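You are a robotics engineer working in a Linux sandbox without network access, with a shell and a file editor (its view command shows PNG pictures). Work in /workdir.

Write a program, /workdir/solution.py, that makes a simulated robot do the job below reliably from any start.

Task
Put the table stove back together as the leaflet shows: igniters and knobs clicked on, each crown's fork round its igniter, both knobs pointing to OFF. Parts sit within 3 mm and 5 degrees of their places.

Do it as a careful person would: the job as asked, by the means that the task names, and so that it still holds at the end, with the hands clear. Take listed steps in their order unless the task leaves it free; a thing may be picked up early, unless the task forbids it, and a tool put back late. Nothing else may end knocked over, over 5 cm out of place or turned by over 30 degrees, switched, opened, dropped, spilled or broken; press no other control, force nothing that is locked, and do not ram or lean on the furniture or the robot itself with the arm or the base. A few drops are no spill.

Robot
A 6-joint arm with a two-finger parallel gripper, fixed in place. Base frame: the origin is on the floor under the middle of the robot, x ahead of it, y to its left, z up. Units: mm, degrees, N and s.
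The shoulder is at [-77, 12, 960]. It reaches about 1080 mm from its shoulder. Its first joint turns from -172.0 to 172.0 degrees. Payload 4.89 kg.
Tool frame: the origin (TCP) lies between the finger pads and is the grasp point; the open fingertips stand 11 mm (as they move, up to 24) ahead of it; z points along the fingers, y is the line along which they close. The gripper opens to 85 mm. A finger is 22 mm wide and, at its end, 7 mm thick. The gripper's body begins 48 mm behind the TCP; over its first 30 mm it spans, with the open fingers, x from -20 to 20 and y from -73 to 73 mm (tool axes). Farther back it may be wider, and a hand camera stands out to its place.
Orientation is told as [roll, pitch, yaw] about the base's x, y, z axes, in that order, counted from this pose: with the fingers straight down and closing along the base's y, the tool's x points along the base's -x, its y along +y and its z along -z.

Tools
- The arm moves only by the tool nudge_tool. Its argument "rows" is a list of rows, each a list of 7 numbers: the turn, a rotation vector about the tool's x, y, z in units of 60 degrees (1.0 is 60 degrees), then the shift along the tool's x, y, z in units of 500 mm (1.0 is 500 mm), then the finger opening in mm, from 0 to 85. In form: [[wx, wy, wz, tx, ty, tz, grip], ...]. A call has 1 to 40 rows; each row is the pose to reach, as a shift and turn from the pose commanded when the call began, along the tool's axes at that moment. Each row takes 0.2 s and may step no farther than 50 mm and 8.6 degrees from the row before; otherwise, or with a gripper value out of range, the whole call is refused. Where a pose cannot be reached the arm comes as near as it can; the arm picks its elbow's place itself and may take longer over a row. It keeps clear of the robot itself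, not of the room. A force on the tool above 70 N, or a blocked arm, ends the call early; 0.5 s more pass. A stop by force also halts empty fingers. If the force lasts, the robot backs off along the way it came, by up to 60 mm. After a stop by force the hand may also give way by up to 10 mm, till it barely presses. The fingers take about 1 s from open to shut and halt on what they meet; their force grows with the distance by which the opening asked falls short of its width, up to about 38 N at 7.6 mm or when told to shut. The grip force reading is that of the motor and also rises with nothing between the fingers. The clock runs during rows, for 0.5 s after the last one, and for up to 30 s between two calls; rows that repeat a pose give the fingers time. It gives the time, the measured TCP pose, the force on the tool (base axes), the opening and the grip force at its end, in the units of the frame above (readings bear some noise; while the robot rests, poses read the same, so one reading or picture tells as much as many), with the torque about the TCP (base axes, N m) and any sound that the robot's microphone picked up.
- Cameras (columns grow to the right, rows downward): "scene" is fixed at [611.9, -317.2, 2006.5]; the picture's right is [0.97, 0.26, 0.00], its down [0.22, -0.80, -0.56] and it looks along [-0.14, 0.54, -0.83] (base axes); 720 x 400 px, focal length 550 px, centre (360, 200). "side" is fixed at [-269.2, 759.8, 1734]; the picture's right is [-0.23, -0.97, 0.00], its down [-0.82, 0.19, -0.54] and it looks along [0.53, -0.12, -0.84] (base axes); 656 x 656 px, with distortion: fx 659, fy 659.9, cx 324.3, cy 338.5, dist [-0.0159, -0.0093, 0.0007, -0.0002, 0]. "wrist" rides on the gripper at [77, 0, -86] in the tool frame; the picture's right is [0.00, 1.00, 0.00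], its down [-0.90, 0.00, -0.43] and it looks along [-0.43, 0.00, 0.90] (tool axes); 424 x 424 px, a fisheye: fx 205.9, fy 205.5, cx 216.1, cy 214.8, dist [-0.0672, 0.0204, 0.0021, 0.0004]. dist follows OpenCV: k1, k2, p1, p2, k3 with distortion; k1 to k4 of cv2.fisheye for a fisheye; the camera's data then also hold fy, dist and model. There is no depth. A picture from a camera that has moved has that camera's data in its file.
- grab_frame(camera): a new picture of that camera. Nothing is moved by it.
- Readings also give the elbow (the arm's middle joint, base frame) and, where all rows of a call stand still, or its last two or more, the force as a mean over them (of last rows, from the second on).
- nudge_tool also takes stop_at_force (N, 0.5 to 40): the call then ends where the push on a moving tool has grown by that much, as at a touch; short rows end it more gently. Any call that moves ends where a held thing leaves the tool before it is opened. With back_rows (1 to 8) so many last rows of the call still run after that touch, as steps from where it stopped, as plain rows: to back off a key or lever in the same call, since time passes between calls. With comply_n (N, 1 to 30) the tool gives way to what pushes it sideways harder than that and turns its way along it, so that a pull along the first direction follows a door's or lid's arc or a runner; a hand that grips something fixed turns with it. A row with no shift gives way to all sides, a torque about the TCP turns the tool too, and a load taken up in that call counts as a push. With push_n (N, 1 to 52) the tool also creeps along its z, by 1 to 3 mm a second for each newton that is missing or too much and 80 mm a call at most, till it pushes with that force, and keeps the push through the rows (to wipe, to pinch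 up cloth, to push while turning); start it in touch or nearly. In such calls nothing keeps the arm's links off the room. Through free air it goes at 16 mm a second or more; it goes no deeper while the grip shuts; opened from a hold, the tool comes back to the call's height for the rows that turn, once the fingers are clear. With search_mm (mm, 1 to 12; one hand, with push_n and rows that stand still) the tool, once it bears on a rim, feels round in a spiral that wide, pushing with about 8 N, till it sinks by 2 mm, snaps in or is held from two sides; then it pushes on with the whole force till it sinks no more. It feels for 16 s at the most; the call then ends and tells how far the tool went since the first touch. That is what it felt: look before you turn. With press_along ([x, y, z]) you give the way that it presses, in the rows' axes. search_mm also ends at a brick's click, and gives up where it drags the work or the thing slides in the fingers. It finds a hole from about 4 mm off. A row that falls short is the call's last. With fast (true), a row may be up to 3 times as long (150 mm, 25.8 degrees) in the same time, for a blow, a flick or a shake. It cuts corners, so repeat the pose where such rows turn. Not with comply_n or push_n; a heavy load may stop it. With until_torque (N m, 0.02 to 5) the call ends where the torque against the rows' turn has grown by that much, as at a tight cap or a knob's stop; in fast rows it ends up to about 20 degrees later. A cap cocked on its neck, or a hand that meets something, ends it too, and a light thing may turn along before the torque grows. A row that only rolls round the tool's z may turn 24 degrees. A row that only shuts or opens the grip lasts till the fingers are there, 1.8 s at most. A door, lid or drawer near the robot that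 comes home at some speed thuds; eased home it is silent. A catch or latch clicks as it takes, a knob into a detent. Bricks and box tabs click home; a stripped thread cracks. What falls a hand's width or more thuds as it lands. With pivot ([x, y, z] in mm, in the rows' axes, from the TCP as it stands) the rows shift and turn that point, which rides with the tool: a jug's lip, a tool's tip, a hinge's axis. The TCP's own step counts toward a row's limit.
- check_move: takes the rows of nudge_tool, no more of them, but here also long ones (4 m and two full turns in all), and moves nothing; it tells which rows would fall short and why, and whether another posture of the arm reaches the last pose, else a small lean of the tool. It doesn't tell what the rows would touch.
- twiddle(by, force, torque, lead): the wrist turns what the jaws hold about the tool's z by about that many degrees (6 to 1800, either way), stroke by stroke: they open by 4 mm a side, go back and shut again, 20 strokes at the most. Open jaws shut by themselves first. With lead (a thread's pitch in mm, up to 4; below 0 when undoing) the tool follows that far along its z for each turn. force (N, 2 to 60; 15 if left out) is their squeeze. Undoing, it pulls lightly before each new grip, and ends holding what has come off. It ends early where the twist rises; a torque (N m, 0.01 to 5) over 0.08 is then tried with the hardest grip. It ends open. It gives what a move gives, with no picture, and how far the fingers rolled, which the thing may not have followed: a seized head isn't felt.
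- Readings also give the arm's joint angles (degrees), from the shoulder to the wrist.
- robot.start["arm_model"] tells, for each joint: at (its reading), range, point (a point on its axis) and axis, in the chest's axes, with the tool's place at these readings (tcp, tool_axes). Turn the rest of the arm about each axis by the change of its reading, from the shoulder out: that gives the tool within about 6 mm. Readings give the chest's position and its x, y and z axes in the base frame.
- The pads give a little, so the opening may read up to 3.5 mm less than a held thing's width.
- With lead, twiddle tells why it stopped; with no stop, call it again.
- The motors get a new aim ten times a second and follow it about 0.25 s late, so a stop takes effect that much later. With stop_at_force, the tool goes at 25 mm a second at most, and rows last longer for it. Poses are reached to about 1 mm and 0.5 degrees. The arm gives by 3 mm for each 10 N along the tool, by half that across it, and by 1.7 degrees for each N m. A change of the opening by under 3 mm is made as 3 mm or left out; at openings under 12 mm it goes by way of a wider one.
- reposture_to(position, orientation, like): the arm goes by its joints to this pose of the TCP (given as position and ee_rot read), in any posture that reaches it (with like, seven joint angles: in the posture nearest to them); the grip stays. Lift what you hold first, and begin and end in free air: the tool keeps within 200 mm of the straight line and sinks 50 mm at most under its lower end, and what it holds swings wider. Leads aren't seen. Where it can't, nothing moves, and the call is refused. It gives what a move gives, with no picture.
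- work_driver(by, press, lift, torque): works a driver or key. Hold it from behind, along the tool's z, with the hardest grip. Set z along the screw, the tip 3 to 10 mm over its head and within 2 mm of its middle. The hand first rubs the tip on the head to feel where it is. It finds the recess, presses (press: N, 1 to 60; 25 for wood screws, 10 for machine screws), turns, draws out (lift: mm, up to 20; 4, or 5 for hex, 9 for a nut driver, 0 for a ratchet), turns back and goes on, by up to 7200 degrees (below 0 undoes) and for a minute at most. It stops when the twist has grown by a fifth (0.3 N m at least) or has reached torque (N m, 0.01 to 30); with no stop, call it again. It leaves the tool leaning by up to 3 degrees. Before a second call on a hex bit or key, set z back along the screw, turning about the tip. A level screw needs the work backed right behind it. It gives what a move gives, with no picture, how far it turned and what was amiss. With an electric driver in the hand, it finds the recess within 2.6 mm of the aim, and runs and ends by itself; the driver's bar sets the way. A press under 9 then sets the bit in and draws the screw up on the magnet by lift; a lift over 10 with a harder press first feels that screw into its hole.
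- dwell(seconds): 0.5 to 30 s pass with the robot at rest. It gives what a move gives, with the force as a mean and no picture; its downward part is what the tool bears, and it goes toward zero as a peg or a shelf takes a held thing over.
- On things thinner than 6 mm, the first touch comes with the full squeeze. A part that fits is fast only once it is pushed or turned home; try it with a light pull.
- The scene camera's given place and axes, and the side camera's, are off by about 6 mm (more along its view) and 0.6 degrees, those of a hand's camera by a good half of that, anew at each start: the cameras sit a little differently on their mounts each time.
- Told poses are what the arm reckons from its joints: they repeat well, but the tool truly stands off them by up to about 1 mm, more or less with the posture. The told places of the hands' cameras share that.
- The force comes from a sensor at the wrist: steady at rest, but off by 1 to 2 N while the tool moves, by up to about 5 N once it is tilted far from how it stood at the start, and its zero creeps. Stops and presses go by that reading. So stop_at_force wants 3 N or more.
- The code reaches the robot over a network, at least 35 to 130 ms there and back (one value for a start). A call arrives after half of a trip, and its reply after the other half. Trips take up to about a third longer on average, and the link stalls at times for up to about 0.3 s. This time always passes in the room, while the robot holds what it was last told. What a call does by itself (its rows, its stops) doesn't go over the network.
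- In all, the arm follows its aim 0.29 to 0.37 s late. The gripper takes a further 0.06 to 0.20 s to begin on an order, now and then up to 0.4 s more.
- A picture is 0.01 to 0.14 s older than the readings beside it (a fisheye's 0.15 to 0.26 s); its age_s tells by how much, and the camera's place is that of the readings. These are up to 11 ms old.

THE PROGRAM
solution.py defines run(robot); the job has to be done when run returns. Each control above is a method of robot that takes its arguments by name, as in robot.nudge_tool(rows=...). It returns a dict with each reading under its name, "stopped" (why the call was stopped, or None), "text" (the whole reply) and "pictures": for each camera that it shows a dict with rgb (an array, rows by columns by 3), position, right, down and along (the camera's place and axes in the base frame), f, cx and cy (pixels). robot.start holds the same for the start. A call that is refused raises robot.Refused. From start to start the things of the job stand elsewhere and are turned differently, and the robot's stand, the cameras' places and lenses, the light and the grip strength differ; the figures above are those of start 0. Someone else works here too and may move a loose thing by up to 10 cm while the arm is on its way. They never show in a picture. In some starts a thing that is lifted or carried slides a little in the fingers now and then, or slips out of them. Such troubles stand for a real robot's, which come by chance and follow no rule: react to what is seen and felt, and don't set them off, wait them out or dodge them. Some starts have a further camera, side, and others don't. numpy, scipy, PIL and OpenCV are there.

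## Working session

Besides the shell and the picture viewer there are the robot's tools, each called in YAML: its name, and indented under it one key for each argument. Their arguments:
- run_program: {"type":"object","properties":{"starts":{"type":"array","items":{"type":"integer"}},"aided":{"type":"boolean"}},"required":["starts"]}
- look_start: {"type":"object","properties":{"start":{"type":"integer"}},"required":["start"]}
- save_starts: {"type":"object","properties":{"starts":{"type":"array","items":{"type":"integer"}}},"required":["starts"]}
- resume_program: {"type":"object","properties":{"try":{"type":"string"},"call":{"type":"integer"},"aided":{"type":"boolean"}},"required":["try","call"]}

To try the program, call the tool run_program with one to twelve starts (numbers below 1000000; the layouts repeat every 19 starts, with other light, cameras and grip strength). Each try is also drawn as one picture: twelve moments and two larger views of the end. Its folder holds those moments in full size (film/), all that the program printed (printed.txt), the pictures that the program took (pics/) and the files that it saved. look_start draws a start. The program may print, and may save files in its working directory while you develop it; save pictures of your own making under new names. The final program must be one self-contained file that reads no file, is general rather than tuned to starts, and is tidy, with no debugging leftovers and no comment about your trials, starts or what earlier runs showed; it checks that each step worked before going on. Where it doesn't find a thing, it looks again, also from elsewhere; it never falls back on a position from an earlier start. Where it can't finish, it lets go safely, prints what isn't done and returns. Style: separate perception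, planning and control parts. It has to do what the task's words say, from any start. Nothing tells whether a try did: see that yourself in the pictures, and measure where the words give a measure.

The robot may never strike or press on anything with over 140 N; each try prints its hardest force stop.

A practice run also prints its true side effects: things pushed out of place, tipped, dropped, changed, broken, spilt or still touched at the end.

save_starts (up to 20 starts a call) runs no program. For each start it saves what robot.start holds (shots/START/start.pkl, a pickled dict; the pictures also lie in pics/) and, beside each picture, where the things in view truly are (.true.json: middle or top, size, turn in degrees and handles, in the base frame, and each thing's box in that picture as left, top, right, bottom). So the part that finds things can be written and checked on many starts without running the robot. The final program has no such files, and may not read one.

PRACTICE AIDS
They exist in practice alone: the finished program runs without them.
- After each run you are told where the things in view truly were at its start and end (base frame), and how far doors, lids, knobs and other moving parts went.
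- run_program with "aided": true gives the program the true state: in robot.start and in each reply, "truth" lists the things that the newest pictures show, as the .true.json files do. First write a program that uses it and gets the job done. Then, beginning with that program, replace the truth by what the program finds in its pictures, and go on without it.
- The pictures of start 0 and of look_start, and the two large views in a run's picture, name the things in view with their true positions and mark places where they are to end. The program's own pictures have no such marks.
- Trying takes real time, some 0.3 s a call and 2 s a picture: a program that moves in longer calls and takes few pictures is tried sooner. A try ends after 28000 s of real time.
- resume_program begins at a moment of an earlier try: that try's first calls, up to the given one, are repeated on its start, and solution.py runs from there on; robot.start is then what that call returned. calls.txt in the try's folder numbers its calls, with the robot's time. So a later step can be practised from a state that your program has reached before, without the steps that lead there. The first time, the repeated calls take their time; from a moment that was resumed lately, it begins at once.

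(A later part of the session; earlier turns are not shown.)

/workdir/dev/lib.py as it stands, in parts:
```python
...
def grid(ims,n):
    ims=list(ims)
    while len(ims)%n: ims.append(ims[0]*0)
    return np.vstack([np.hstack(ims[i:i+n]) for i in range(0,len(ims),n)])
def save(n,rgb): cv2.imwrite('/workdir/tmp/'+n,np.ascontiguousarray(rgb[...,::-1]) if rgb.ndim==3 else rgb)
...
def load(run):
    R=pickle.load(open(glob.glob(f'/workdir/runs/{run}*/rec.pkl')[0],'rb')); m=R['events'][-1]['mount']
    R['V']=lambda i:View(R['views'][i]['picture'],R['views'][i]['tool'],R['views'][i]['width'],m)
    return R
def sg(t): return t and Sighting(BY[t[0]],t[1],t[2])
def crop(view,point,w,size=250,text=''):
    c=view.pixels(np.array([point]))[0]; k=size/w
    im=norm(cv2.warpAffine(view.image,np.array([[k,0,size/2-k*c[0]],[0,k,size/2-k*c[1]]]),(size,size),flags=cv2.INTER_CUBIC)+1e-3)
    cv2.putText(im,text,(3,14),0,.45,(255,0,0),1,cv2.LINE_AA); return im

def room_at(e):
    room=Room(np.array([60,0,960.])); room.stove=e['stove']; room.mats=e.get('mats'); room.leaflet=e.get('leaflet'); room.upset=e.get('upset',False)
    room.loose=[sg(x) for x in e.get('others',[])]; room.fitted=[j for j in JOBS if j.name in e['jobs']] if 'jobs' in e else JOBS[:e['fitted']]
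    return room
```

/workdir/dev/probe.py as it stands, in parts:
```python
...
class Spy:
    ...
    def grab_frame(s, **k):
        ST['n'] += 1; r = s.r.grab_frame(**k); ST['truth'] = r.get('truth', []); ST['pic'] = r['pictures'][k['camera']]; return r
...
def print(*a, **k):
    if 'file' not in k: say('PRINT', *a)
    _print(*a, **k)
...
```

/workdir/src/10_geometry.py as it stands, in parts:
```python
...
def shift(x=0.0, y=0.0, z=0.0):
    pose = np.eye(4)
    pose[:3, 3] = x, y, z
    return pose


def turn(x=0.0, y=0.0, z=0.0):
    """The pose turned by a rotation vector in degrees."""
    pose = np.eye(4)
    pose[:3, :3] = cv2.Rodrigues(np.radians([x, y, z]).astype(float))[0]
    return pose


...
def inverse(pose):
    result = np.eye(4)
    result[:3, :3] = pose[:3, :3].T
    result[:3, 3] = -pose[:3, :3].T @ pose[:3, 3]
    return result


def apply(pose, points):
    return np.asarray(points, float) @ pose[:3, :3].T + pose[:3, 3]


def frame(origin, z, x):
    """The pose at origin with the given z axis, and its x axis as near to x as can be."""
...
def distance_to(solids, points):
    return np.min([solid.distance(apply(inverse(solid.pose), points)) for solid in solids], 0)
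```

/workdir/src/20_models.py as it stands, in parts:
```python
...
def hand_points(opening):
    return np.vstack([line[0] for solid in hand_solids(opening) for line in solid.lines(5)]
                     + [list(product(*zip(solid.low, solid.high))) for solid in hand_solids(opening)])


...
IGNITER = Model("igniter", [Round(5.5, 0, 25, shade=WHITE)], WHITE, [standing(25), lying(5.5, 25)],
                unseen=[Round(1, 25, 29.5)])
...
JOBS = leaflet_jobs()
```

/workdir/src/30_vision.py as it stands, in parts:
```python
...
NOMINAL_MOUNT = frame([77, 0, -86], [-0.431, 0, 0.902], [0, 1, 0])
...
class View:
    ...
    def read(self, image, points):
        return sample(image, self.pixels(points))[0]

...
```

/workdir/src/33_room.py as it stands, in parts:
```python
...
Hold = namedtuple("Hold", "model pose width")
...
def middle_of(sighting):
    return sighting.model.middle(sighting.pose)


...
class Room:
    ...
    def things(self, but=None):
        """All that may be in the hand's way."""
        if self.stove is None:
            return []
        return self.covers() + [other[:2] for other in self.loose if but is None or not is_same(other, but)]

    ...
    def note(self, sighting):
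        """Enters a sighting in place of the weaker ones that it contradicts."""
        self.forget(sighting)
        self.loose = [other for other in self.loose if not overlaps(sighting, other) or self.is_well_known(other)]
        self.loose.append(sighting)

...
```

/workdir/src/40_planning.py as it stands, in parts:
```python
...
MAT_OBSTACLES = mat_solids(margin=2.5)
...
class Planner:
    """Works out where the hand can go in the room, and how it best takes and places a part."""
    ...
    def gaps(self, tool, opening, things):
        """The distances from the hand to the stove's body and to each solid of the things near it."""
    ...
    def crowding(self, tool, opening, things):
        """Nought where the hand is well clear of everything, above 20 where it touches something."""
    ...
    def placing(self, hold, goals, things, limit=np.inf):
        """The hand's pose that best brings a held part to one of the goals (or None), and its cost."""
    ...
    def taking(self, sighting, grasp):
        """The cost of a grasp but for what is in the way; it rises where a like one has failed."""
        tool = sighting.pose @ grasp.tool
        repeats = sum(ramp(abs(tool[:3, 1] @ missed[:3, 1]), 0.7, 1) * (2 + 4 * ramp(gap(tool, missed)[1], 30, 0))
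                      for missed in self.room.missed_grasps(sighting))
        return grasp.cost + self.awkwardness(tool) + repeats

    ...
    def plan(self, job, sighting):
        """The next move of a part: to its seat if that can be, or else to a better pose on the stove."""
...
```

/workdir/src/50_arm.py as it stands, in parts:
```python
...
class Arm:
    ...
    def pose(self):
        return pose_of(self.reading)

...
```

View /workdir/tmp/u8.png

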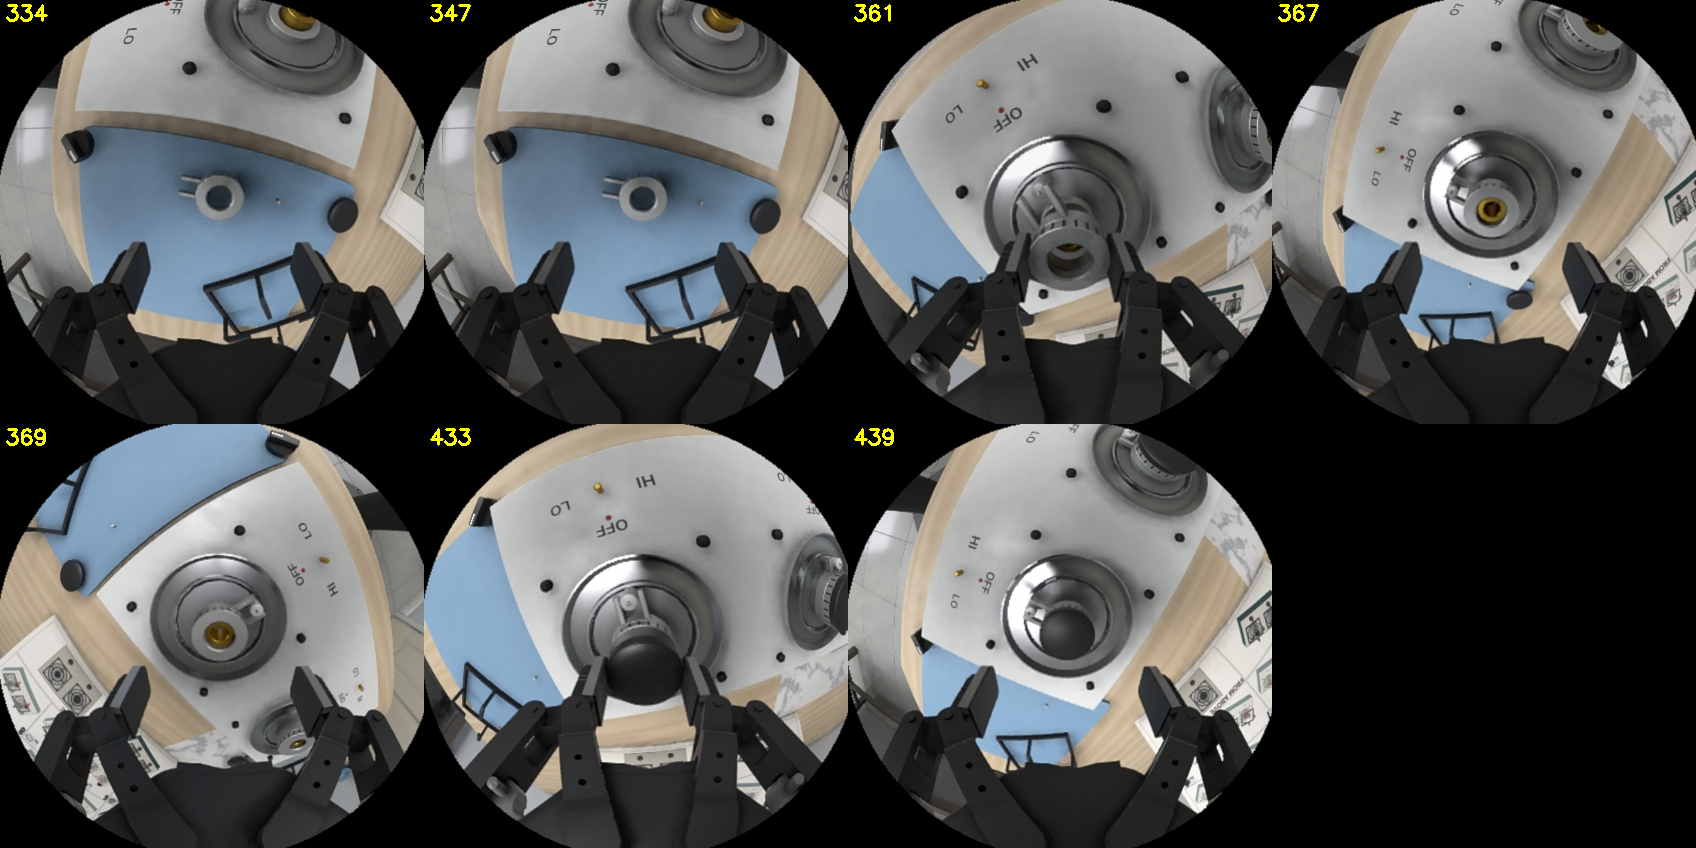

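run_program:
  starts: [105,106]
  aided: true

```text
start 105: the program ran to its end; ended at 1407 s after 514 calls; force stops 0; side effects: none; picture: runs/023_start105/film.png
truly, at the start (base frame, mm): table stove middle [485.0, 523.0, 778.0], turned 50.0 degrees; drip ring middle [151.0, 745.0, 754.0], turned -45.0 degrees; mixer tube middle [241.0, 654.0, 761.0], turned 79.0 degrees; large burner crown middle [311.0, 707.0, 758.0], turned -45.0 degrees; large burner cap middle [431.0, 810.0, 756.0], turned 135.0 degrees; pan support middle [273.0, 867.0, 777.0], turned -45.0 degrees; drip ring middle [717.0, 187.0, 754.0], turned -41.0 degrees; mixer tube middle [561.0, 296.0, 753.0], turned -166.0 degrees; small burner crown middle [691.0, 323.0, 758.0], turned -45.0 degrees; small burner cap middle [763.0, 450.0, 756.0], turned -9.0 degrees; pan support middle [902.0, 394.0, 775.0], turned 35.0 degrees; igniter middle [315.0, 605.0, 745.0], turned -113.0 degrees; stove knob middle [206.0, 593.0, 761.0], turned -72.0 degrees; igniter middle [738.0, 378.0, 762.0], turned -45.0 degrees; stove knob middle [558.0, 212.0, 759.0], turned -129.0 degrees; blue drying board middle [759.0, 264.0, 748.0], turned -45.0 degrees
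truly, at the end (base frame, mm): table stove middle [485.0, 523.0, 778.0], turned 50.0 degrees; drip ring middle [522.0, 622.0, 806.0], turned -85.0 degrees; mixer tube middle [393.0, 469.0, 818.0], turned 27.0 degrees; large burner crown middle [398.0, 465.0, 827.0], turned 50.0 degrees; large burner cap middle [394.0, 469.0, 840.0], turned 98.0 degrees; pan support middle [522.0, 622.0, 829.0], turned -40.0 degrees; drip ring middle [394.0, 469.0, 806.0], turned -23.0 degrees; mixer tube middle [522.0, 622.0, 818.0], turned -179.0 degrees; small burner crown middle [529.0, 616.0, 827.0], turned 49.0 degrees; small burner cap middle [522.0, 622.0, 840.0], turned -20.0 degrees; pan support middle [394.0, 470.0, 829.0], turned 50.0 degrees; igniter middle [550.0, 599.0, 819.0], turned 82.0 degrees; stove knob middle [488.0, 390.0, 814.0], turned 50.0 degrees; igniter middle [421.0, 446.0, 819.0], turned -85.0 degrees; stove knob middle [616.0, 543.0, 814.0], turned 50.0 degrees; table stove leaflet middle [787.0, 749.0, 873.0], turned -47.0 degrees
large burner's drip ring: the drip ring has slipped out of the fingers
small burner's drip ring: the drip ring has slipped out of the fingers
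large burner's pan support: the pan support has slipped out of the fingers
The stove is assembled.

start 106: the program ran to its end; ended at 551 s after 201 calls; force stops 0; side effects: none; picture: runs/023_start106/film.png
truly, at the start (base frame, mm): table stove middle [529.0, 543.0, 778.0], turned -45.0 degrees; drip ring middle [186.0, 780.0, 754.0], turned -45.0 degrees; mixer tube middle [296.0, 692.0, 761.0], turned -45.0 degrees; large burner crown middle [346.0, 742.0, 758.0], turned -45.0 degrees; large burner cap middle [442.0, 838.0, 756.0], turned -45.0 degrees; pan support middle [308.0, 902.0, 777.0], turned -45.0 degrees; drip ring middle [737.0, 184.0, 754.0], turned -124.0 degrees; mixer tube middle [677.0, 310.0, 761.0], turned -45.0 degrees; small burner crown middle [726.0, 359.0, 758.0], turned -45.0 degrees; small burner cap middle [815.0, 429.0, 756.0], turned -112.0 degrees; pan support middle [921.0, 320.0, 777.0], turned -107.0 degrees; igniter middle [399.0, 788.0, 762.0], turned -45.0 degrees; stove knob middle [247.0, 651.0, 761.0], turned -80.0 degrees; igniter middle [782.0, 492.0, 751.0], turned 173.0 degrees; stove knob middle [616.0, 258.0, 761.0], turned -145.0 degrees
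truly, at the end (base frame, mm): table stove middle [529.0, 543.0, 778.0], turned -45.0 degrees; drip ring middle [316.0, 710.0, 767.0], turned -55.0 degrees; mixer tube middle [296.0, 692.0, 761.0], turned -45.0 degrees; large burner crown middle [347.0, 742.0, 758.0], turned -45.0 degrees; large burner cap middle [442.0, 838.0, 756.0], turned -45.0 degrees; pan support middle [308.0, 902.0, 777.0], turned -45.0 degrees; drip ring middle [483.0, 638.0, 806.0], turned -75.0 degrees; mixer tube middle [677.0, 310.0, 761.0], turned -45.0 degrees; small burner crown middle [726.0, 359.0, 758.0], turned -45.0 degrees; small burner cap middle [815.0, 429.0, 756.0], turned -112.0 degrees; pan support middle [921.0, 320.0, 777.0], turned -107.0 degrees; igniter middle [457.0, 613.0, 819.0], turned -60.0 degrees; stove knob middle [247.0, 651.0, 761.0], turned -80.0 degrees; igniter middle [599.0, 471.0, 820.0], turned -73.0 degrees; stove knob middle [616.0, 258.0, 761.0], turned -145.0 degrees; table stove leaflet middle [852.0, 752.0, 873.0], turned -47.0 degrees
small burner's igniter: the hand has met something on its way
small burner's drip ring: the drip ring has slipped out of the fingers
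Stopped, as the drip ring is out of reach. Not fitted: small burner's drip ring, large burner's mixer tube, small burner's mixer tube, large burner's crown, small burner's crown, large burner's cap, small burner's cap, large burner's pan support, small burner's pan support, large burner's knob, small burner's knob.
```

```bash
cd /workdir && grep -n "small burner's igniter" -A70 runs/023_start106/log.txt | cut -c1-260 | sed -n 1,70p; echo; grep "call {" runs/023_start105/log.txt | grep -v "stopped in row [0-9]*: F$" | cut -c1-260
```

```text
15:[52 t108] ===== small burner's igniter
16-[57 t117] examine [18, 19] hint 0.57 igniter at [211.4 144.2 -50.1] tilt 120 score 0.64 ERR [-1.4  3.5 -1.8] truetilt 63 axisdot -4.1 2s
17-[57 t117] plan seats=False cost 70.0 graspcost 2.4 open 23 lean 26 posture [719.1 -85.3] took 0.9
18-[59 t122]    call {'stop_at_force': 8} [214.2 136.6  25.1] F [1.2, 0.3, 1.2] w 22.3 stopped in row 10: F
19:[60 t126] PRINT small burner's igniter: the hand has met something on its way
20-[65 t135] examine [20, 21] hint 0.64 igniter at [211.6 143.7 -49.3] tilt 120 score 0.58 ERR [-1.6  3.  -0.9] truetilt 63 axisdot -3.4 2s
21-[65 t135] plan seats=False cost 70.9 graspcost 2.4 open 23 lean 26 posture [779.5 -86.1] took 1.1
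22-[73 t155] picked 10.8
23-[77 t162]    call {'stop_at_force': 3} [ 14.7 -78.1  26.4] F [2.6, -0.3, 1.3] w 10.8 stopped in row 6: F
24-[79 t167] put down igniter at [ -2.4 -82.5   6.7] tilt 90 score 1.00 ERR [  12.1 -126.7  -14. ] truetilt 0 axisdot 91.2
25-[84 t178] examine [23, 24] hint 1.00 igniter at [ -2.7 -83.3   5.4] tilt 90 score 0.69 ERR [-2.7  3.  -0.2] truetilt 90 axisdot -3.9 1s
26-[92 t195] darkness 0.19
27-[92 t195] darkness 0.72
28-[92 t195] ends igniter at [  1.7 -82.7   5.4] tilt 90 score 0.69 ERR [ 0.9  0.3 -0.2] truetilt 90 axisdot -0.6
29-[92 t195] plan seats=False cost 6.6 graspcost 0.0 open 23 lean 55 posture [595.1 -41.1] took 2.4
30-[100 t212] picked 10.8
31-[105 t222]    call {'stop_at_force': 3} [   0.1 -101.3   33.6] F [0.5, 0.1, -0.1] w 10.8 stopped in row 7: F
32-[107 t227] put down igniter at [  0.1 -82.6  16.1] tilt 0 score 1.00 ERR [-0.2  1.5 10.5] truetilt 90
33-[112 t237] examine [28, 29] hint 1.00 igniter at [ -0.3 -83.1  14.8] tilt 0 score 0.62 ERR [ 0.2 -0.6  0.2] truetilt 0 2s
34-[112 t237] darkness 0.11
35-[112 t237] darkness 0.07
36-[112 t237] ends igniter at [ -0.3 -83.1  14.8] tilt 0 score 0.62 ERR [ 0.2 -0.6  0.2] truetilt 0
37-[112 t237] plan seats=True cost 0.0 graspcost 0.0 open 27 lean 0 posture [534.2  -7.2] took 0.6
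38-[119 t250] picked 10.8
39-[123 t256] hold 31 moved [ 0. -0. -0.] [0. 0. 0.] igniter at [99.5 -0.6 33.8] tilt 0 score 1.00 ERR [ 0.   0.2 -0.8] truetilt 1
40-[125 t257]    call {'stop_at_force': 4} [99.5 -0.6 50.5] F [0.1, -0.3, -0.1] w 10.8 stopped in row 6: F
41-[126 t259]    call {'stop_at_force': 24} [99.9 -0.9 43.1] F [-0.3, -0.8, 3.4] w 10.8 heard: snap | stopped in row 15: F
42-[126 t262] inserted True [ 0.1  0.2 -0.3]
43-[132 t273] SEATED igniter at [100.3  -1.3  19.8] tilt 0 score 0.53 ERR [-0.1  0.3 -0.6] truetilt 0
44-[132 t273] ===== large burner's drip ring
45-[137 t282] examine [34, 35] hint 0.73 drip ring at [ 401.  -107.3  -46.8] tilt 0 score 0.62 ERR [-0.2 -0.2 -1.2] truetilt 0 3s
46-[137 t282] plan seats=True cost 3.1 graspcost 0.0 open 15 lean 14 posture [601.6   0.9] took 9.7
47-[144 t307] picked 2.8
48-[148 t316] hold 37 moved [-4.4  0.4  0. ] [-0.5 -0.3 -2.2] drip ring at [-100.6   39.6   46.6] tilt 1 score 1.00 ERR [ 0.5  0.1 -0.7] truetilt 1
49-[150 t318]    call {'stop_at_force': 4} [-163.5   13.6   28.4] F [0.0, -0.1, 0.3] w 2.8 stopped in row 22: F
50-[150 t323] inserted True [-0.4  0.1  0.3]
51-[157 t335] SEATED drip ring at [-100.1   34.9    5.5] tilt 0 score 0.54 ERR [-0.1  0.2 -0.9] truetilt 0
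52-[157 t335] ===== small burner's drip ring
53-[162 t344] examine [40, 41] hint 0.51 drip ring at [-410.2  -74.9  -47.3] tilt 0 score 0.51 ERR [ 0.  -0.1 -1.7] truetilt 0 17s
54-[162 t344] plan seats=True cost 3.1 graspcost 0.0 open 15 lean 14 posture [669.9  10.4] took 8.5
55-[169 t382] picked 2.8
56-[171 t384]    call {} [-270.7  -63.4   88.7] F [-0.5, -0.2, -0.9] w 0.0 stopped in row 6: the held thing left the tool; the commanded pose is now the measured one
57-[171 t386] PRINT small burner's drip ring: the drip ring has slipped out of the fingers
58-[178 t397] examine [43, 44] hint 0.90 drip ring at [-268.1  -32.   -34.8] tilt 12 score 0.42 ERR [ 0.8 -0.3 -2.2] truetilt 12 125s
59-[185 t440] examine [45, 46, 47] hint 0.90 drip ring at [-104.4   33.8   11.7] tilt 0 score 0.36 ERR [-3.9  2.4  5.3] truetilt 0 165s
60-[189 t477] examine [48, 49] hint 0.42 drip ring at [-268.8  -32.2  -34.4] tilt 11 score 0.39 ERR [ 0.2  0.  -1.9] truetilt 12 83s
61-[200 t540] examine [50, 51] hint 0.42 drip ring at [169.4 339.2 -54.5] tilt 0 score 0.48 ERR [405.6  24.8 -61. ] truetilt 0 8s
62-[200 t540] NO PLAN
63-[200 t540] PRINT Stopped, as the drip ring is out of reach. Not fitted: small burner's drip ring, large burner's mixer tube, small burner's mixer tube, large burner's crown, small burner's crown, large burner's cap, small burner's cap, large burner's pan su

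[138 t309]    call {} [ -82.3 -126.6   88.9] F [1.2, -0.9, -1.0] w 0.0 stopped in row 6: the held thing left the tool; the commanded pose is now the measured one
[385 t1100]    call {} [ 125.6 -390.1  150.8] F [0.9, -1.2, -0.7] w 0.0 stopped in row 5: the held thing left the tool; the commanded pose is now the measured one
```

View /workdir/runs/023_start106/film.png

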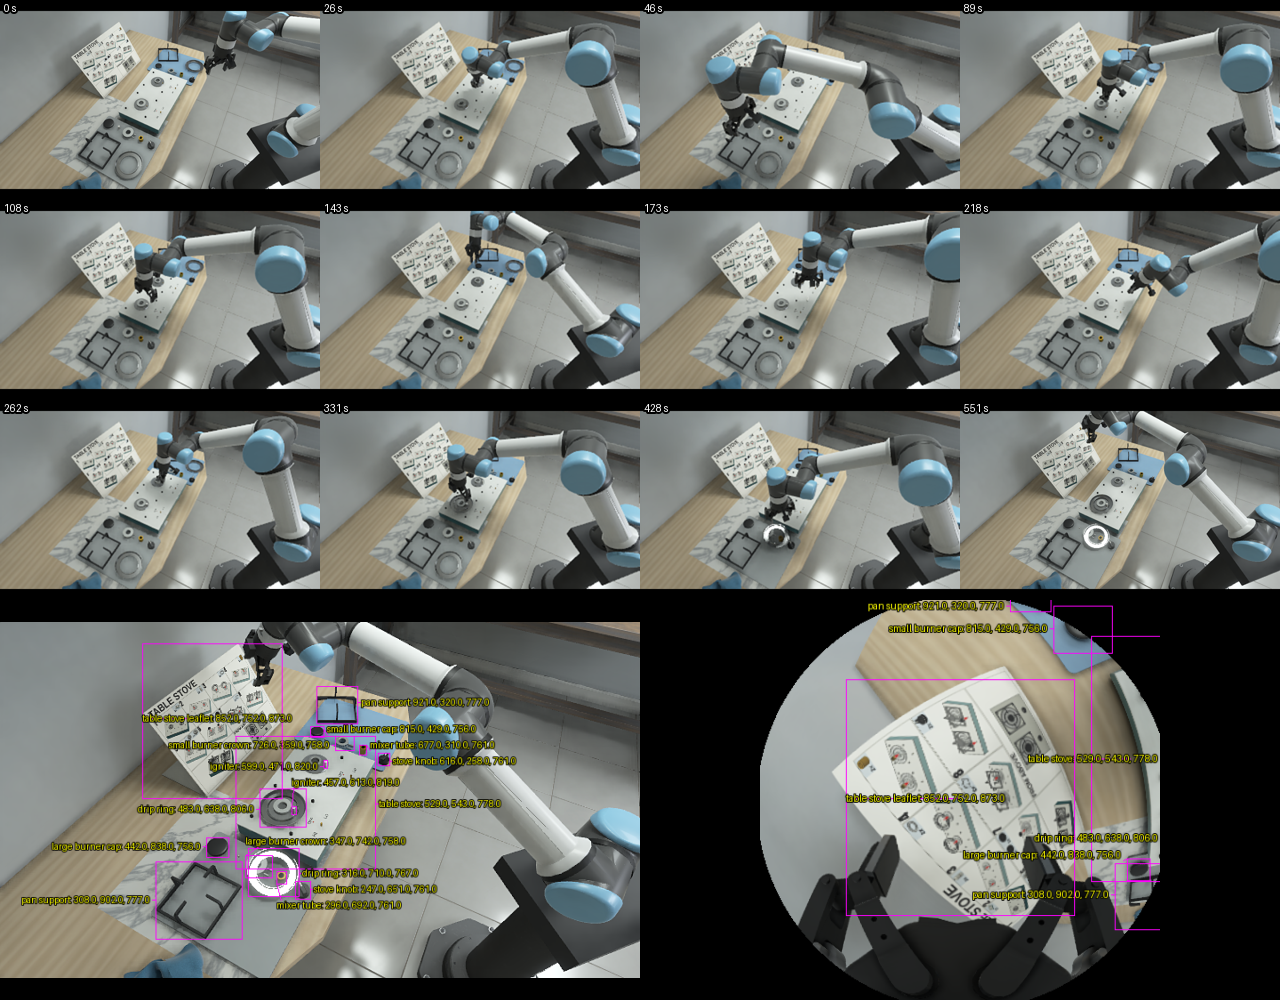

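```bash
cd /workdir/dev && cat > u9.py <<'E'
exec(open('lib.py').read())
ims=[]
for run,vi in (('023_start106',18),('021_start80',48)):
    R=load(run); e=[e for e in R['events'] if e['kind']=='examine' and e['views'][0]==vi][0]; room=room_at(e); g=sg(e['result']); room.note(g); P=Planner(room)
    print(run,'in mats frame',apply(inverse(room.mats),middle_of(g)),'axis',inverse(room.mats)[:3,:3]@g.pose[:3,2])
    p=P.plan(JOBS[1],g); T=g.pose@p.grasp.tool; others=room.things(but=g)
    pts=apply(T,hand_points(p.grasp.opening))
    print('cost',p.cost,'taking',P.taking(g,p.grasp),'crowd',P.crowding(T,p.grasp.opening,others+[g[:2]]),'gaps',np.sort(P.gaps(T,p.grasp.opening,others+[g[:2]]))[:4],'mat',distance_to(MAT_OBSTACLES,apply(inverse(room.mats),pts)).min(),'low',pts[:,2].min()-room.table,
          'placing',P.placing(Hold(IGNITER,inverse(p.grasp.tool),p.grasp.width),p.goals,others)[1])
    for i in (vi,vi+1,vi+2+(run[2]=='3')*2):
        v=R['V'](i); ims.append(crop(v,middle_of(g),120 if i<vi+2 else 300,400,str(i)))
save('u9.png',grid(ims,3))
S=shift(485,523,800)@turn(z=50)
for f in sorted(glob.glob('/workdir/runs/022_start105/pics/*_wrist.json')):
    n=int(f.split('/')[-1][:3])
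    if n>395: p=json.load(open(f)); T=frame(p['position'],p['along'],p['right'])@inverse(NOMINAL_MOUNT); print(n,np.round(apply(inverse(S),T[:3,3])),end='; ')
E
python3 u9.py
```

```text
023_start106 in mats frame [ 144.17 -213.23   10.84] axis [ 0.33  0.8  -0.49]
cost 69.96668793704137 taking 3.537075916779963 crowd 60.09164361538148 gaps [-12.32  -3.64   5.92  13.66] mat 2.298525141809705 low 6.775965937410888 placing 6.337968404879932
021_start80 in mats frame [172.74 210.78   9.86] axis [0.27 0.89 0.37]
cost 6.895564203261905 taking 1.0364350305141774 crowd 3.6108990291166134 gaps [ 0.35  0.71  6.   10.5 ] mat 0.08172688934337202 low 5.546667806467099 placing 2.248230143631114
399 [100.  36. 107.]; 401 [101.  35. 107.]; 404 [185. 226.  61.]; 406 [185. 226.  61.]; 409 [185. 226. -11.]; 418 [-100.   35.   70.]; 424 [-100.   36.  116.]; 426 [-100.   35.  116.]; 429 [ 124. -259.   60.]; 431 [ 124. -260.   60.]; 434 [ 123. -259.   -8.]; 442 [100.  35.  73.]; 457 [  1. -83. 120.]; 459 [  0. -81. 120.]; 462 [  4. -82.  45.]; 470 [102.  35.  74.]; 476 [100.  35. 116.]; 478 [100.  36. 116.]; 480 [ 155. -395.  102.]; 483 [ 156. -396.  102.]; 485 [ 124. -390.   47.]; 493 [-146.   38.   88.]; 499 [-101.   35.  127.]; 501 [-100.   36.  127.]; 503 [125. 381. 107.]; 505 [122. 381. 106.]; 507 [ 81. 389.  44.]; 516 [50. 35. 88.]; 522 [101.  36. 127.]; 524 [101.  35. 128.]; 527 [-124.  260.   76.]; 531 [-125.  261.   75.]; 535 [-125.  259.   11.]; 544 [-99. -86.  57.]; 552 [-100.  -88.   97.]; 554 [-100.  -88.   97.]; 557 [-193. -255.   72.]; 559 [-193. -255.   72.]; 562 [-211. -255.   14.]; 572 [100. -88.  55.]; 580 [ 97. -87.  57.]; 597 [  0. -82. 136.]; 600 [  1. -81. 136.]; 603 [ -0. -82.  63.]; 611 [100. -88.  55.]; 620 [102. -87.  97.]; 622 [100. -88.  97.]; 624 [-100.   35.  117.];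 626 [-100.   35.  116.]; 628 [100.  36. 117.]; 631 [100.  35. 116.]; 633 [-100.   35.  128.]; 635 [-100.   35.  128.]; 637 [100.  37. 127.]; 639 [101.  35. 128.]; 641 [-100.  -88.   98.]; 643 [-100.  -88.   97.]; 645 [100. -87.  96.]; 647 [100. -88.  98.]; 
```

View /workdir/tmp/u9.png

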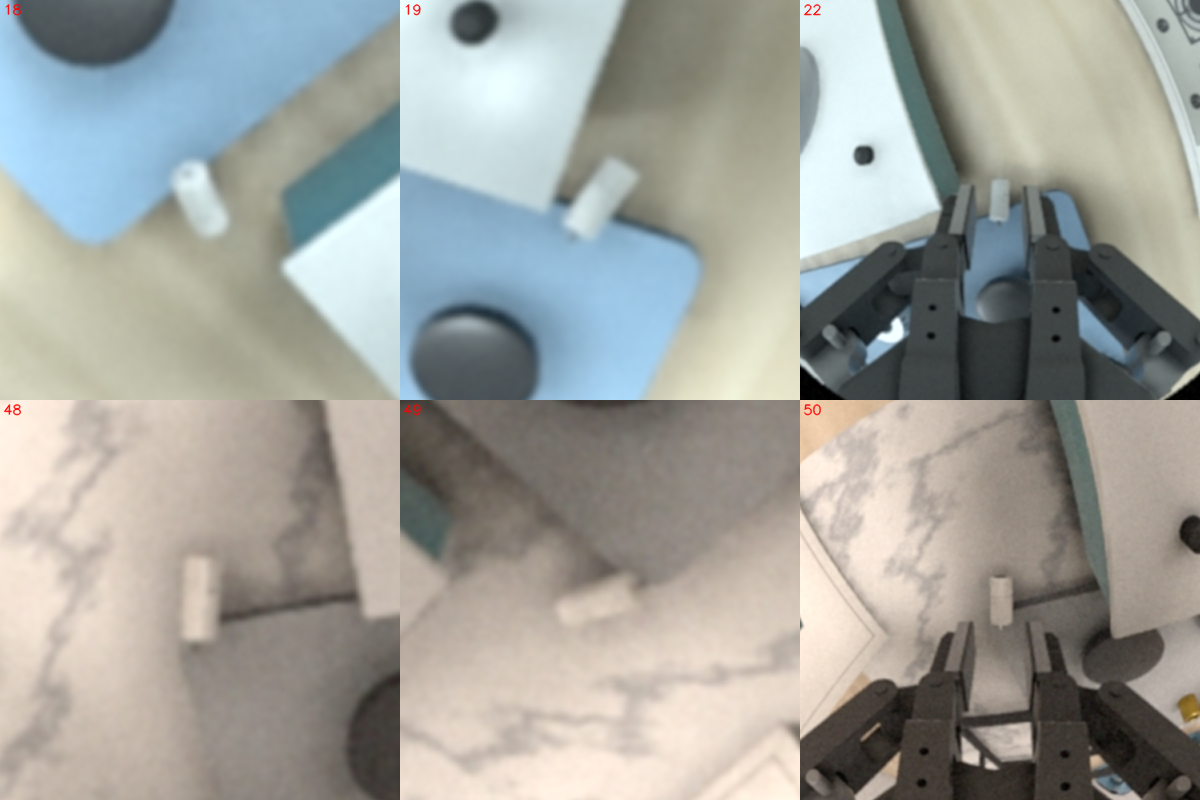

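```bash
cd /workdir && python3 - <<'E'
import cv2,numpy as np
ims=[cv2.putText(cv2.resize(cv2.imread(f'runs/022_start105/pics/{n}_wrist.png')[130:370,96:336],(450,450),interpolation=cv2.INTER_CUBIC),str(n),(5,20),0,.7,(0,255,255),2) for n in (434,442,457,470,562,572,580,611)]
cv2.imwrite('tmp/u8.png',np.vstack([np.hstack(ims[i:i+4]) for i in range(0,len(ims),4)]))
E
sed -n '442,458p;572,598p' runs/022_start105/calls.txt | tr '\n' ';'
```

```text
442 1264.6 s grab_frame;443 1266.4 s nudge_tool;444 1269.2 s nudge_tool;445 1270.5 s nudge_tool;446 1272.1 s nudge_tool;447 1275.1 s nudge_tool;448 1275.2 s grab_frame;449 1279.5 s nudge_tool;450 1279.6 s grab_frame;451 1283.3 s nudge_tool;452 1283.4 s grab_frame;453 1288.0 s nudge_tool;454 1288.1 s grab_frame;455 1296.5 s nudge_tool;456 1296.6 s grab_frame;457 1298.0 s nudge_tool;458 1300.4 s nudge_tool;572 1606.6 s nudge_tool;573 1606.7 s grab_frame;574 1611.2 s nudge_tool;575 1611.3 s grab_frame;576 1613.9 s nudge_tool;577 1613.9 s grab_frame;578 1618.5 s nudge_tool;579 1618.6 s grab_frame;580 1621.0 s nudge_tool;581 1621.1 s grab_frame;582 1625.8 s nudge_tool;583 1625.9 s grab_frame;584 1628.5 s nudge_tool;585 1628.6 s grab_frame;586 1633.2 s nudge_tool;587 1633.3 s grab_frame;588 1635.7 s nudge_tool;589 1635.8 s grab_frame;590 1640.4 s nudge_tool;591 1640.4 s grab_frame;592 1642.8 s nudge_tool;
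```

View /workdir/tmp/u8.png

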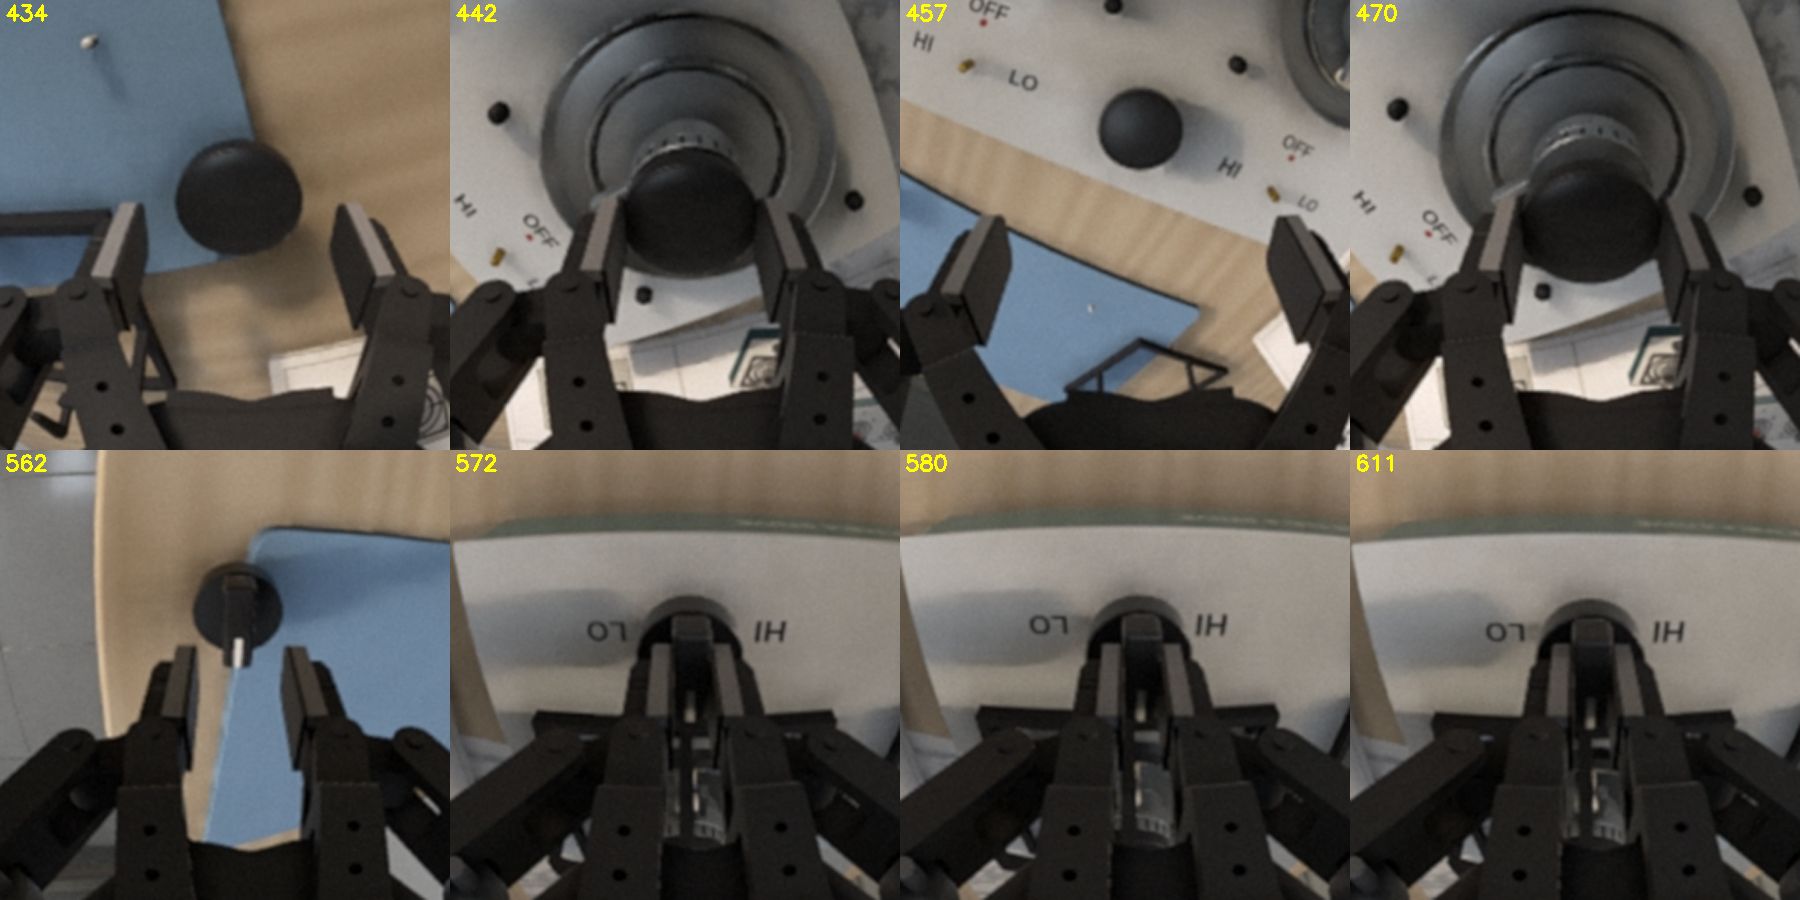

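```bash
cd /workdir && python3 - <<'E'
import glob
L=[l.split() for l in open('runs/022_start105/calls.txt')]
G=[int(l[0]) for l in L if l[3]=='grab_frame']; P=sorted(int(f.split('/')[-1][:3]) for f in glob.glob('runs/022_start105/pics/*_wrist.png'))[1:]
m=dict(zip(P,G)); print(len(P),len(G))
for a,b in((442,457),(572,597)): print([(l[0],l[1],l[3][:4]) for l in L[m[a]-1:m[b]]])
E
cp solution.py tmp/solution_dev.py; cat > solution.py <<'E'
def run(robot):
    print(robot.start['text'][:700])
    r = robot.grab_frame(camera='wrist')
    print([(t['name'], t['centre'], t['tilt']) for t in r.get('truth', []) if 'small' in t['name'] or 'knob' in t['name']])
E
```

```text
154 154
[('393', '1152.5', 'grab'), ('394', '1153.8', 'nudg'), ('395', '1155.7', 'nudg'), ('396', '1173.1', 'nudg'), ('397', '1174.2', 'nudg'), ('398', '1175.2', 'nudg'), ('399', '1176.5', 'nudg'), ('400', '1178.1', 'nudg'), ('401', '1181.9', 'nudg'), ('402', '1183.6', 'nudg'), ('403', '1185.2', 'nudg'), ('404', '1186.8', 'nudg'), ('405', '1188.4', 'nudg'), ('406', '1191.2', 'nudg'), ('407', '1191.3', 'grab')]
[('518', '1449.7', 'grab'), ('519', '1451.1', 'nudg'), ('520', '1453.4', 'nudg'), ('521', '1470.7', 'nudg'), ('522', '1472.1', 'nudg'), ('523', '1473.5', 'nudg'), ('524', '1474.4', 'nudg'), ('525', '1478.4', 'nudg'), ('526', '1478.5', 'grab'), ('527', '1479.8', 'nudg'), ('528', '1481.2', 'nudg'), ('529', '1499.2', 'nudg'), ('530', '1500.5', 'nudg'), ('531', '1501.9', 'nudg'), ('532', '1502.9', 'nudg'), ('533', '1506.5', 'nudg'), ('534', '1507.9', 'nudg'), ('535', '1509.0', 'nudg'), ('536', '1512.8', 'nudg'), ('537', '1517.0', 'nudg'), ('538', '1518.3', 'nudg'), ('539', '1519.8', 'nudg'), ('540', '1521.4', 'nudg'), ('541', '1523.0', 'nudg'), ('542', '1525.6', 'nudg'), ('543', '1525.7', 'grab')]
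```

resume_program:
  try: "022_start105"
  call: 396
  aided: true

```text
start 105: the program ran to its end; ended at 1173 s after 1 calls; force stops 0; side effects: stove cap1 is still touched; picture: runs/024_start105/film.png
truly, at the start (base frame, mm): table stove middle [485.0, 523.0, 778.0], turned 50.0 degrees; drip ring middle [151.0, 745.0, 754.0], turned -45.0 degrees; mixer tube middle [241.0, 654.0, 761.0], turned 79.0 degrees; large burner crown middle [311.0, 707.0, 758.0], turned -45.0 degrees; large burner cap middle [431.0, 810.0, 756.0], turned 135.0 degrees; pan support middle [273.0, 867.0, 777.0], turned -45.0 degrees; drip ring middle [717.0, 187.0, 754.0], turned -41.0 degrees; mixer tube middle [561.0, 296.0, 753.0], turned -166.0 degrees; small burner crown middle [691.0, 323.0, 758.0], turned -45.0 degrees; small burner cap middle [763.0, 450.0, 756.0], turned -9.0 degrees; pan support middle [902.0, 394.0, 775.0], turned 35.0 degrees; igniter middle [315.0, 605.0, 745.0], turned -113.0 degrees; stove knob middle [206.0, 593.0, 761.0], turned -72.0 degrees; igniter middle [738.0, 378.0, 762.0], turned -45.0 degrees; stove knob middle [558.0, 212.0, 759.0], turned -129.0 degrees; blue drying board middle [759.0, 264.0, 748.0], turned -45.0 degrees
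truly, at the end (base frame, mm): table stove middle [485.0, 523.0, 778.0], turned 50.0 degrees; drip ring middle [522.0, 622.0, 806.0], turned -85.0 degrees; mixer tube middle [393.0, 469.0, 818.0], turned 14.0 degrees; large burner crown middle [397.0, 465.0, 827.0], turned 50.0 degrees; large burner cap middle [394.0, 469.0, 840.0], turned 95.0 degrees; pan support middle [273.0, 867.0, 777.0], turned -45.0 degrees; drip ring middle [394.0, 470.0, 806.0], turned -4.0 degrees; mixer tube middle [521.0, 622.0, 818.0], turned -171.0 degrees; small burner crown middle [527.0, 617.0, 828.0], turned 51.0 degrees; small burner cap middle [519.0, 622.0, 840.0], turned -22.0 degrees; pan support middle [902.0, 394.0, 775.0], turned 35.0 degrees; igniter middle [550.0, 599.0, 819.0], turned 83.0 degrees; stove knob middle [206.0, 593.0, 761.0], turned -72.0 degrees; igniter middle [421.0, 446.0, 820.0], turned -85.0 degrees; stove knob middle [557.0, 212.0, 759.0], turned -129.0 degrees; table stove leaflet middle [787.0, 749.0, 873.0], turned -47.0 degrees
t: 1173.1
position: [520.9, 622.8, 864.5]
ee_rot: [-0.3, 2.8, 20.9]
force: [11.2, -4.5, 6.7]
mean force: [0.07, -0.5, 6.27]
moment: [0.02, -0.15, 0.0]
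grip_width: 44.4
finger_force: 28.8
joint angles: [43.3, 46.5, 0.0, 64.6, 108.5, 89.3, 22.4]
elbow: [280.0, 217.0, 1252.0]
joints allow a turn about the tool's z of: [150.0, -190.0]
the tool went since the first touch: [-7.2, -1.0, -0.5]
chest position: [0.1, -0.1, 959.8]
chest axes: [[1.0, 0.0, -0.0001], [0.0, 1.0, 0.0002], [0.0001, -0.0002, 1.0]]
[('small burner crown', [527.0, 617.0, 828.0], 1), ('small burner cap', [519.0, 622.0, 840.0], 1), ('stove knob', [206.0, 593.0, 761.0], 0), ('stove knob', [557.0, 212.0, 759.0], 20)]
```

resume_program:
  try: "022_start105"
  call: 399
  aided: true

```text
start 105: the program ran to its end; ended at 1177 s after 1 calls; force stops 0; side effects: stove cap1 is still touched; picture: runs/025_start105/film.png
truly, at the start (base frame, mm): table stove middle [485.0, 523.0, 778.0], turned 50.0 degrees; drip ring middle [151.0, 745.0, 754.0], turned -45.0 degrees; mixer tube middle [241.0, 654.0, 761.0], turned 79.0 degrees; large burner crown middle [311.0, 707.0, 758.0], turned -45.0 degrees; large burner cap middle [431.0, 810.0, 756.0], turned 135.0 degrees; pan support middle [273.0, 867.0, 777.0], turned -45.0 degrees; drip ring middle [717.0, 187.0, 754.0], turned -41.0 degrees; mixer tube middle [561.0, 296.0, 753.0], turned -166.0 degrees; small burner crown middle [691.0, 323.0, 758.0], turned -45.0 degrees; small burner cap middle [763.0, 450.0, 756.0], turned -9.0 degrees; pan support middle [902.0, 394.0, 775.0], turned 35.0 degrees; igniter middle [315.0, 605.0, 745.0], turned -113.0 degrees; stove knob middle [206.0, 593.0, 761.0], turned -72.0 degrees; igniter middle [738.0, 378.0, 762.0], turned -45.0 degrees; stove knob middle [558.0, 212.0, 759.0], turned -129.0 degrees; blue drying board middle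 [759.0, 264.0, 748.0], turned -45.0 degrees
truly, at the end (base frame, mm): table stove middle [485.0, 523.0, 778.0], turned 50.0 degrees; drip ring middle [522.0, 622.0, 806.0], turned -85.0 degrees; large burner crown middle [397.0, 465.0, 827.0], turned 50.0 degrees; large burner cap middle [394.0, 469.0, 840.0], turned 95.0 degrees; pan support middle [273.0, 867.0, 777.0], turned -45.0 degrees; drip ring middle [394.0, 470.0, 806.0], turned -4.0 degrees; mixer tube middle [521.0, 622.0, 818.0], turned -175.0 degrees; small burner crown middle [528.0, 617.0, 827.0], turned 50.0 degrees; small burner cap middle [515.0, 624.0, 892.0], turned -22.0 degrees; pan support middle [902.0, 394.0, 775.0], turned 35.0 degrees; igniter middle [550.0, 599.0, 819.0], turned 83.0 degrees; stove knob middle [206.0, 593.0, 761.0], turned -72.0 degrees; igniter middle [421.0, 446.0, 820.0], turned -85.0 degrees; stove knob middle [557.0, 212.0, 759.0], turned -129.0 degrees; table stove leaflet middle [787.0, 749.0, 873.0], turned -47.0 degrees; grey drying board middle [250.0, 773.0, 748.0], turned -45.0 degrees
t: 1176.5
position: [516.7, 623.8, 916.1]
ee_rot: [0.2, 3.5, 21.0]
force: [0.5, -0.4, -2.0]
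moment: [0.04, 0.08, -0.02]
grip_width: 44.4
finger_force: 28.8
joint angles: [43.4, 44.0, 0.0, 61.1, 101.9, 88.5, 22.3]
elbow: [270.0, 208.1, 1265.9]
joints allow a turn about the tool's z of: [150.0, -190.0]
chest position: [0.0, 0.1, 959.8]
chest axes: [[1.0, 0.0, 0.0], [0.0, 1.0, 0.0], [0.0, 0.0, 1.0]]
[('small burner crown', [528.0, 617.0, 827.0], 0), ('small burner cap', [515.0, 624.0, 892.0], 5), ('stove knob', [206.0, 593.0, 761.0], 0), ('stove knob', [557.0, 212.0, 759.0], 20)]
```

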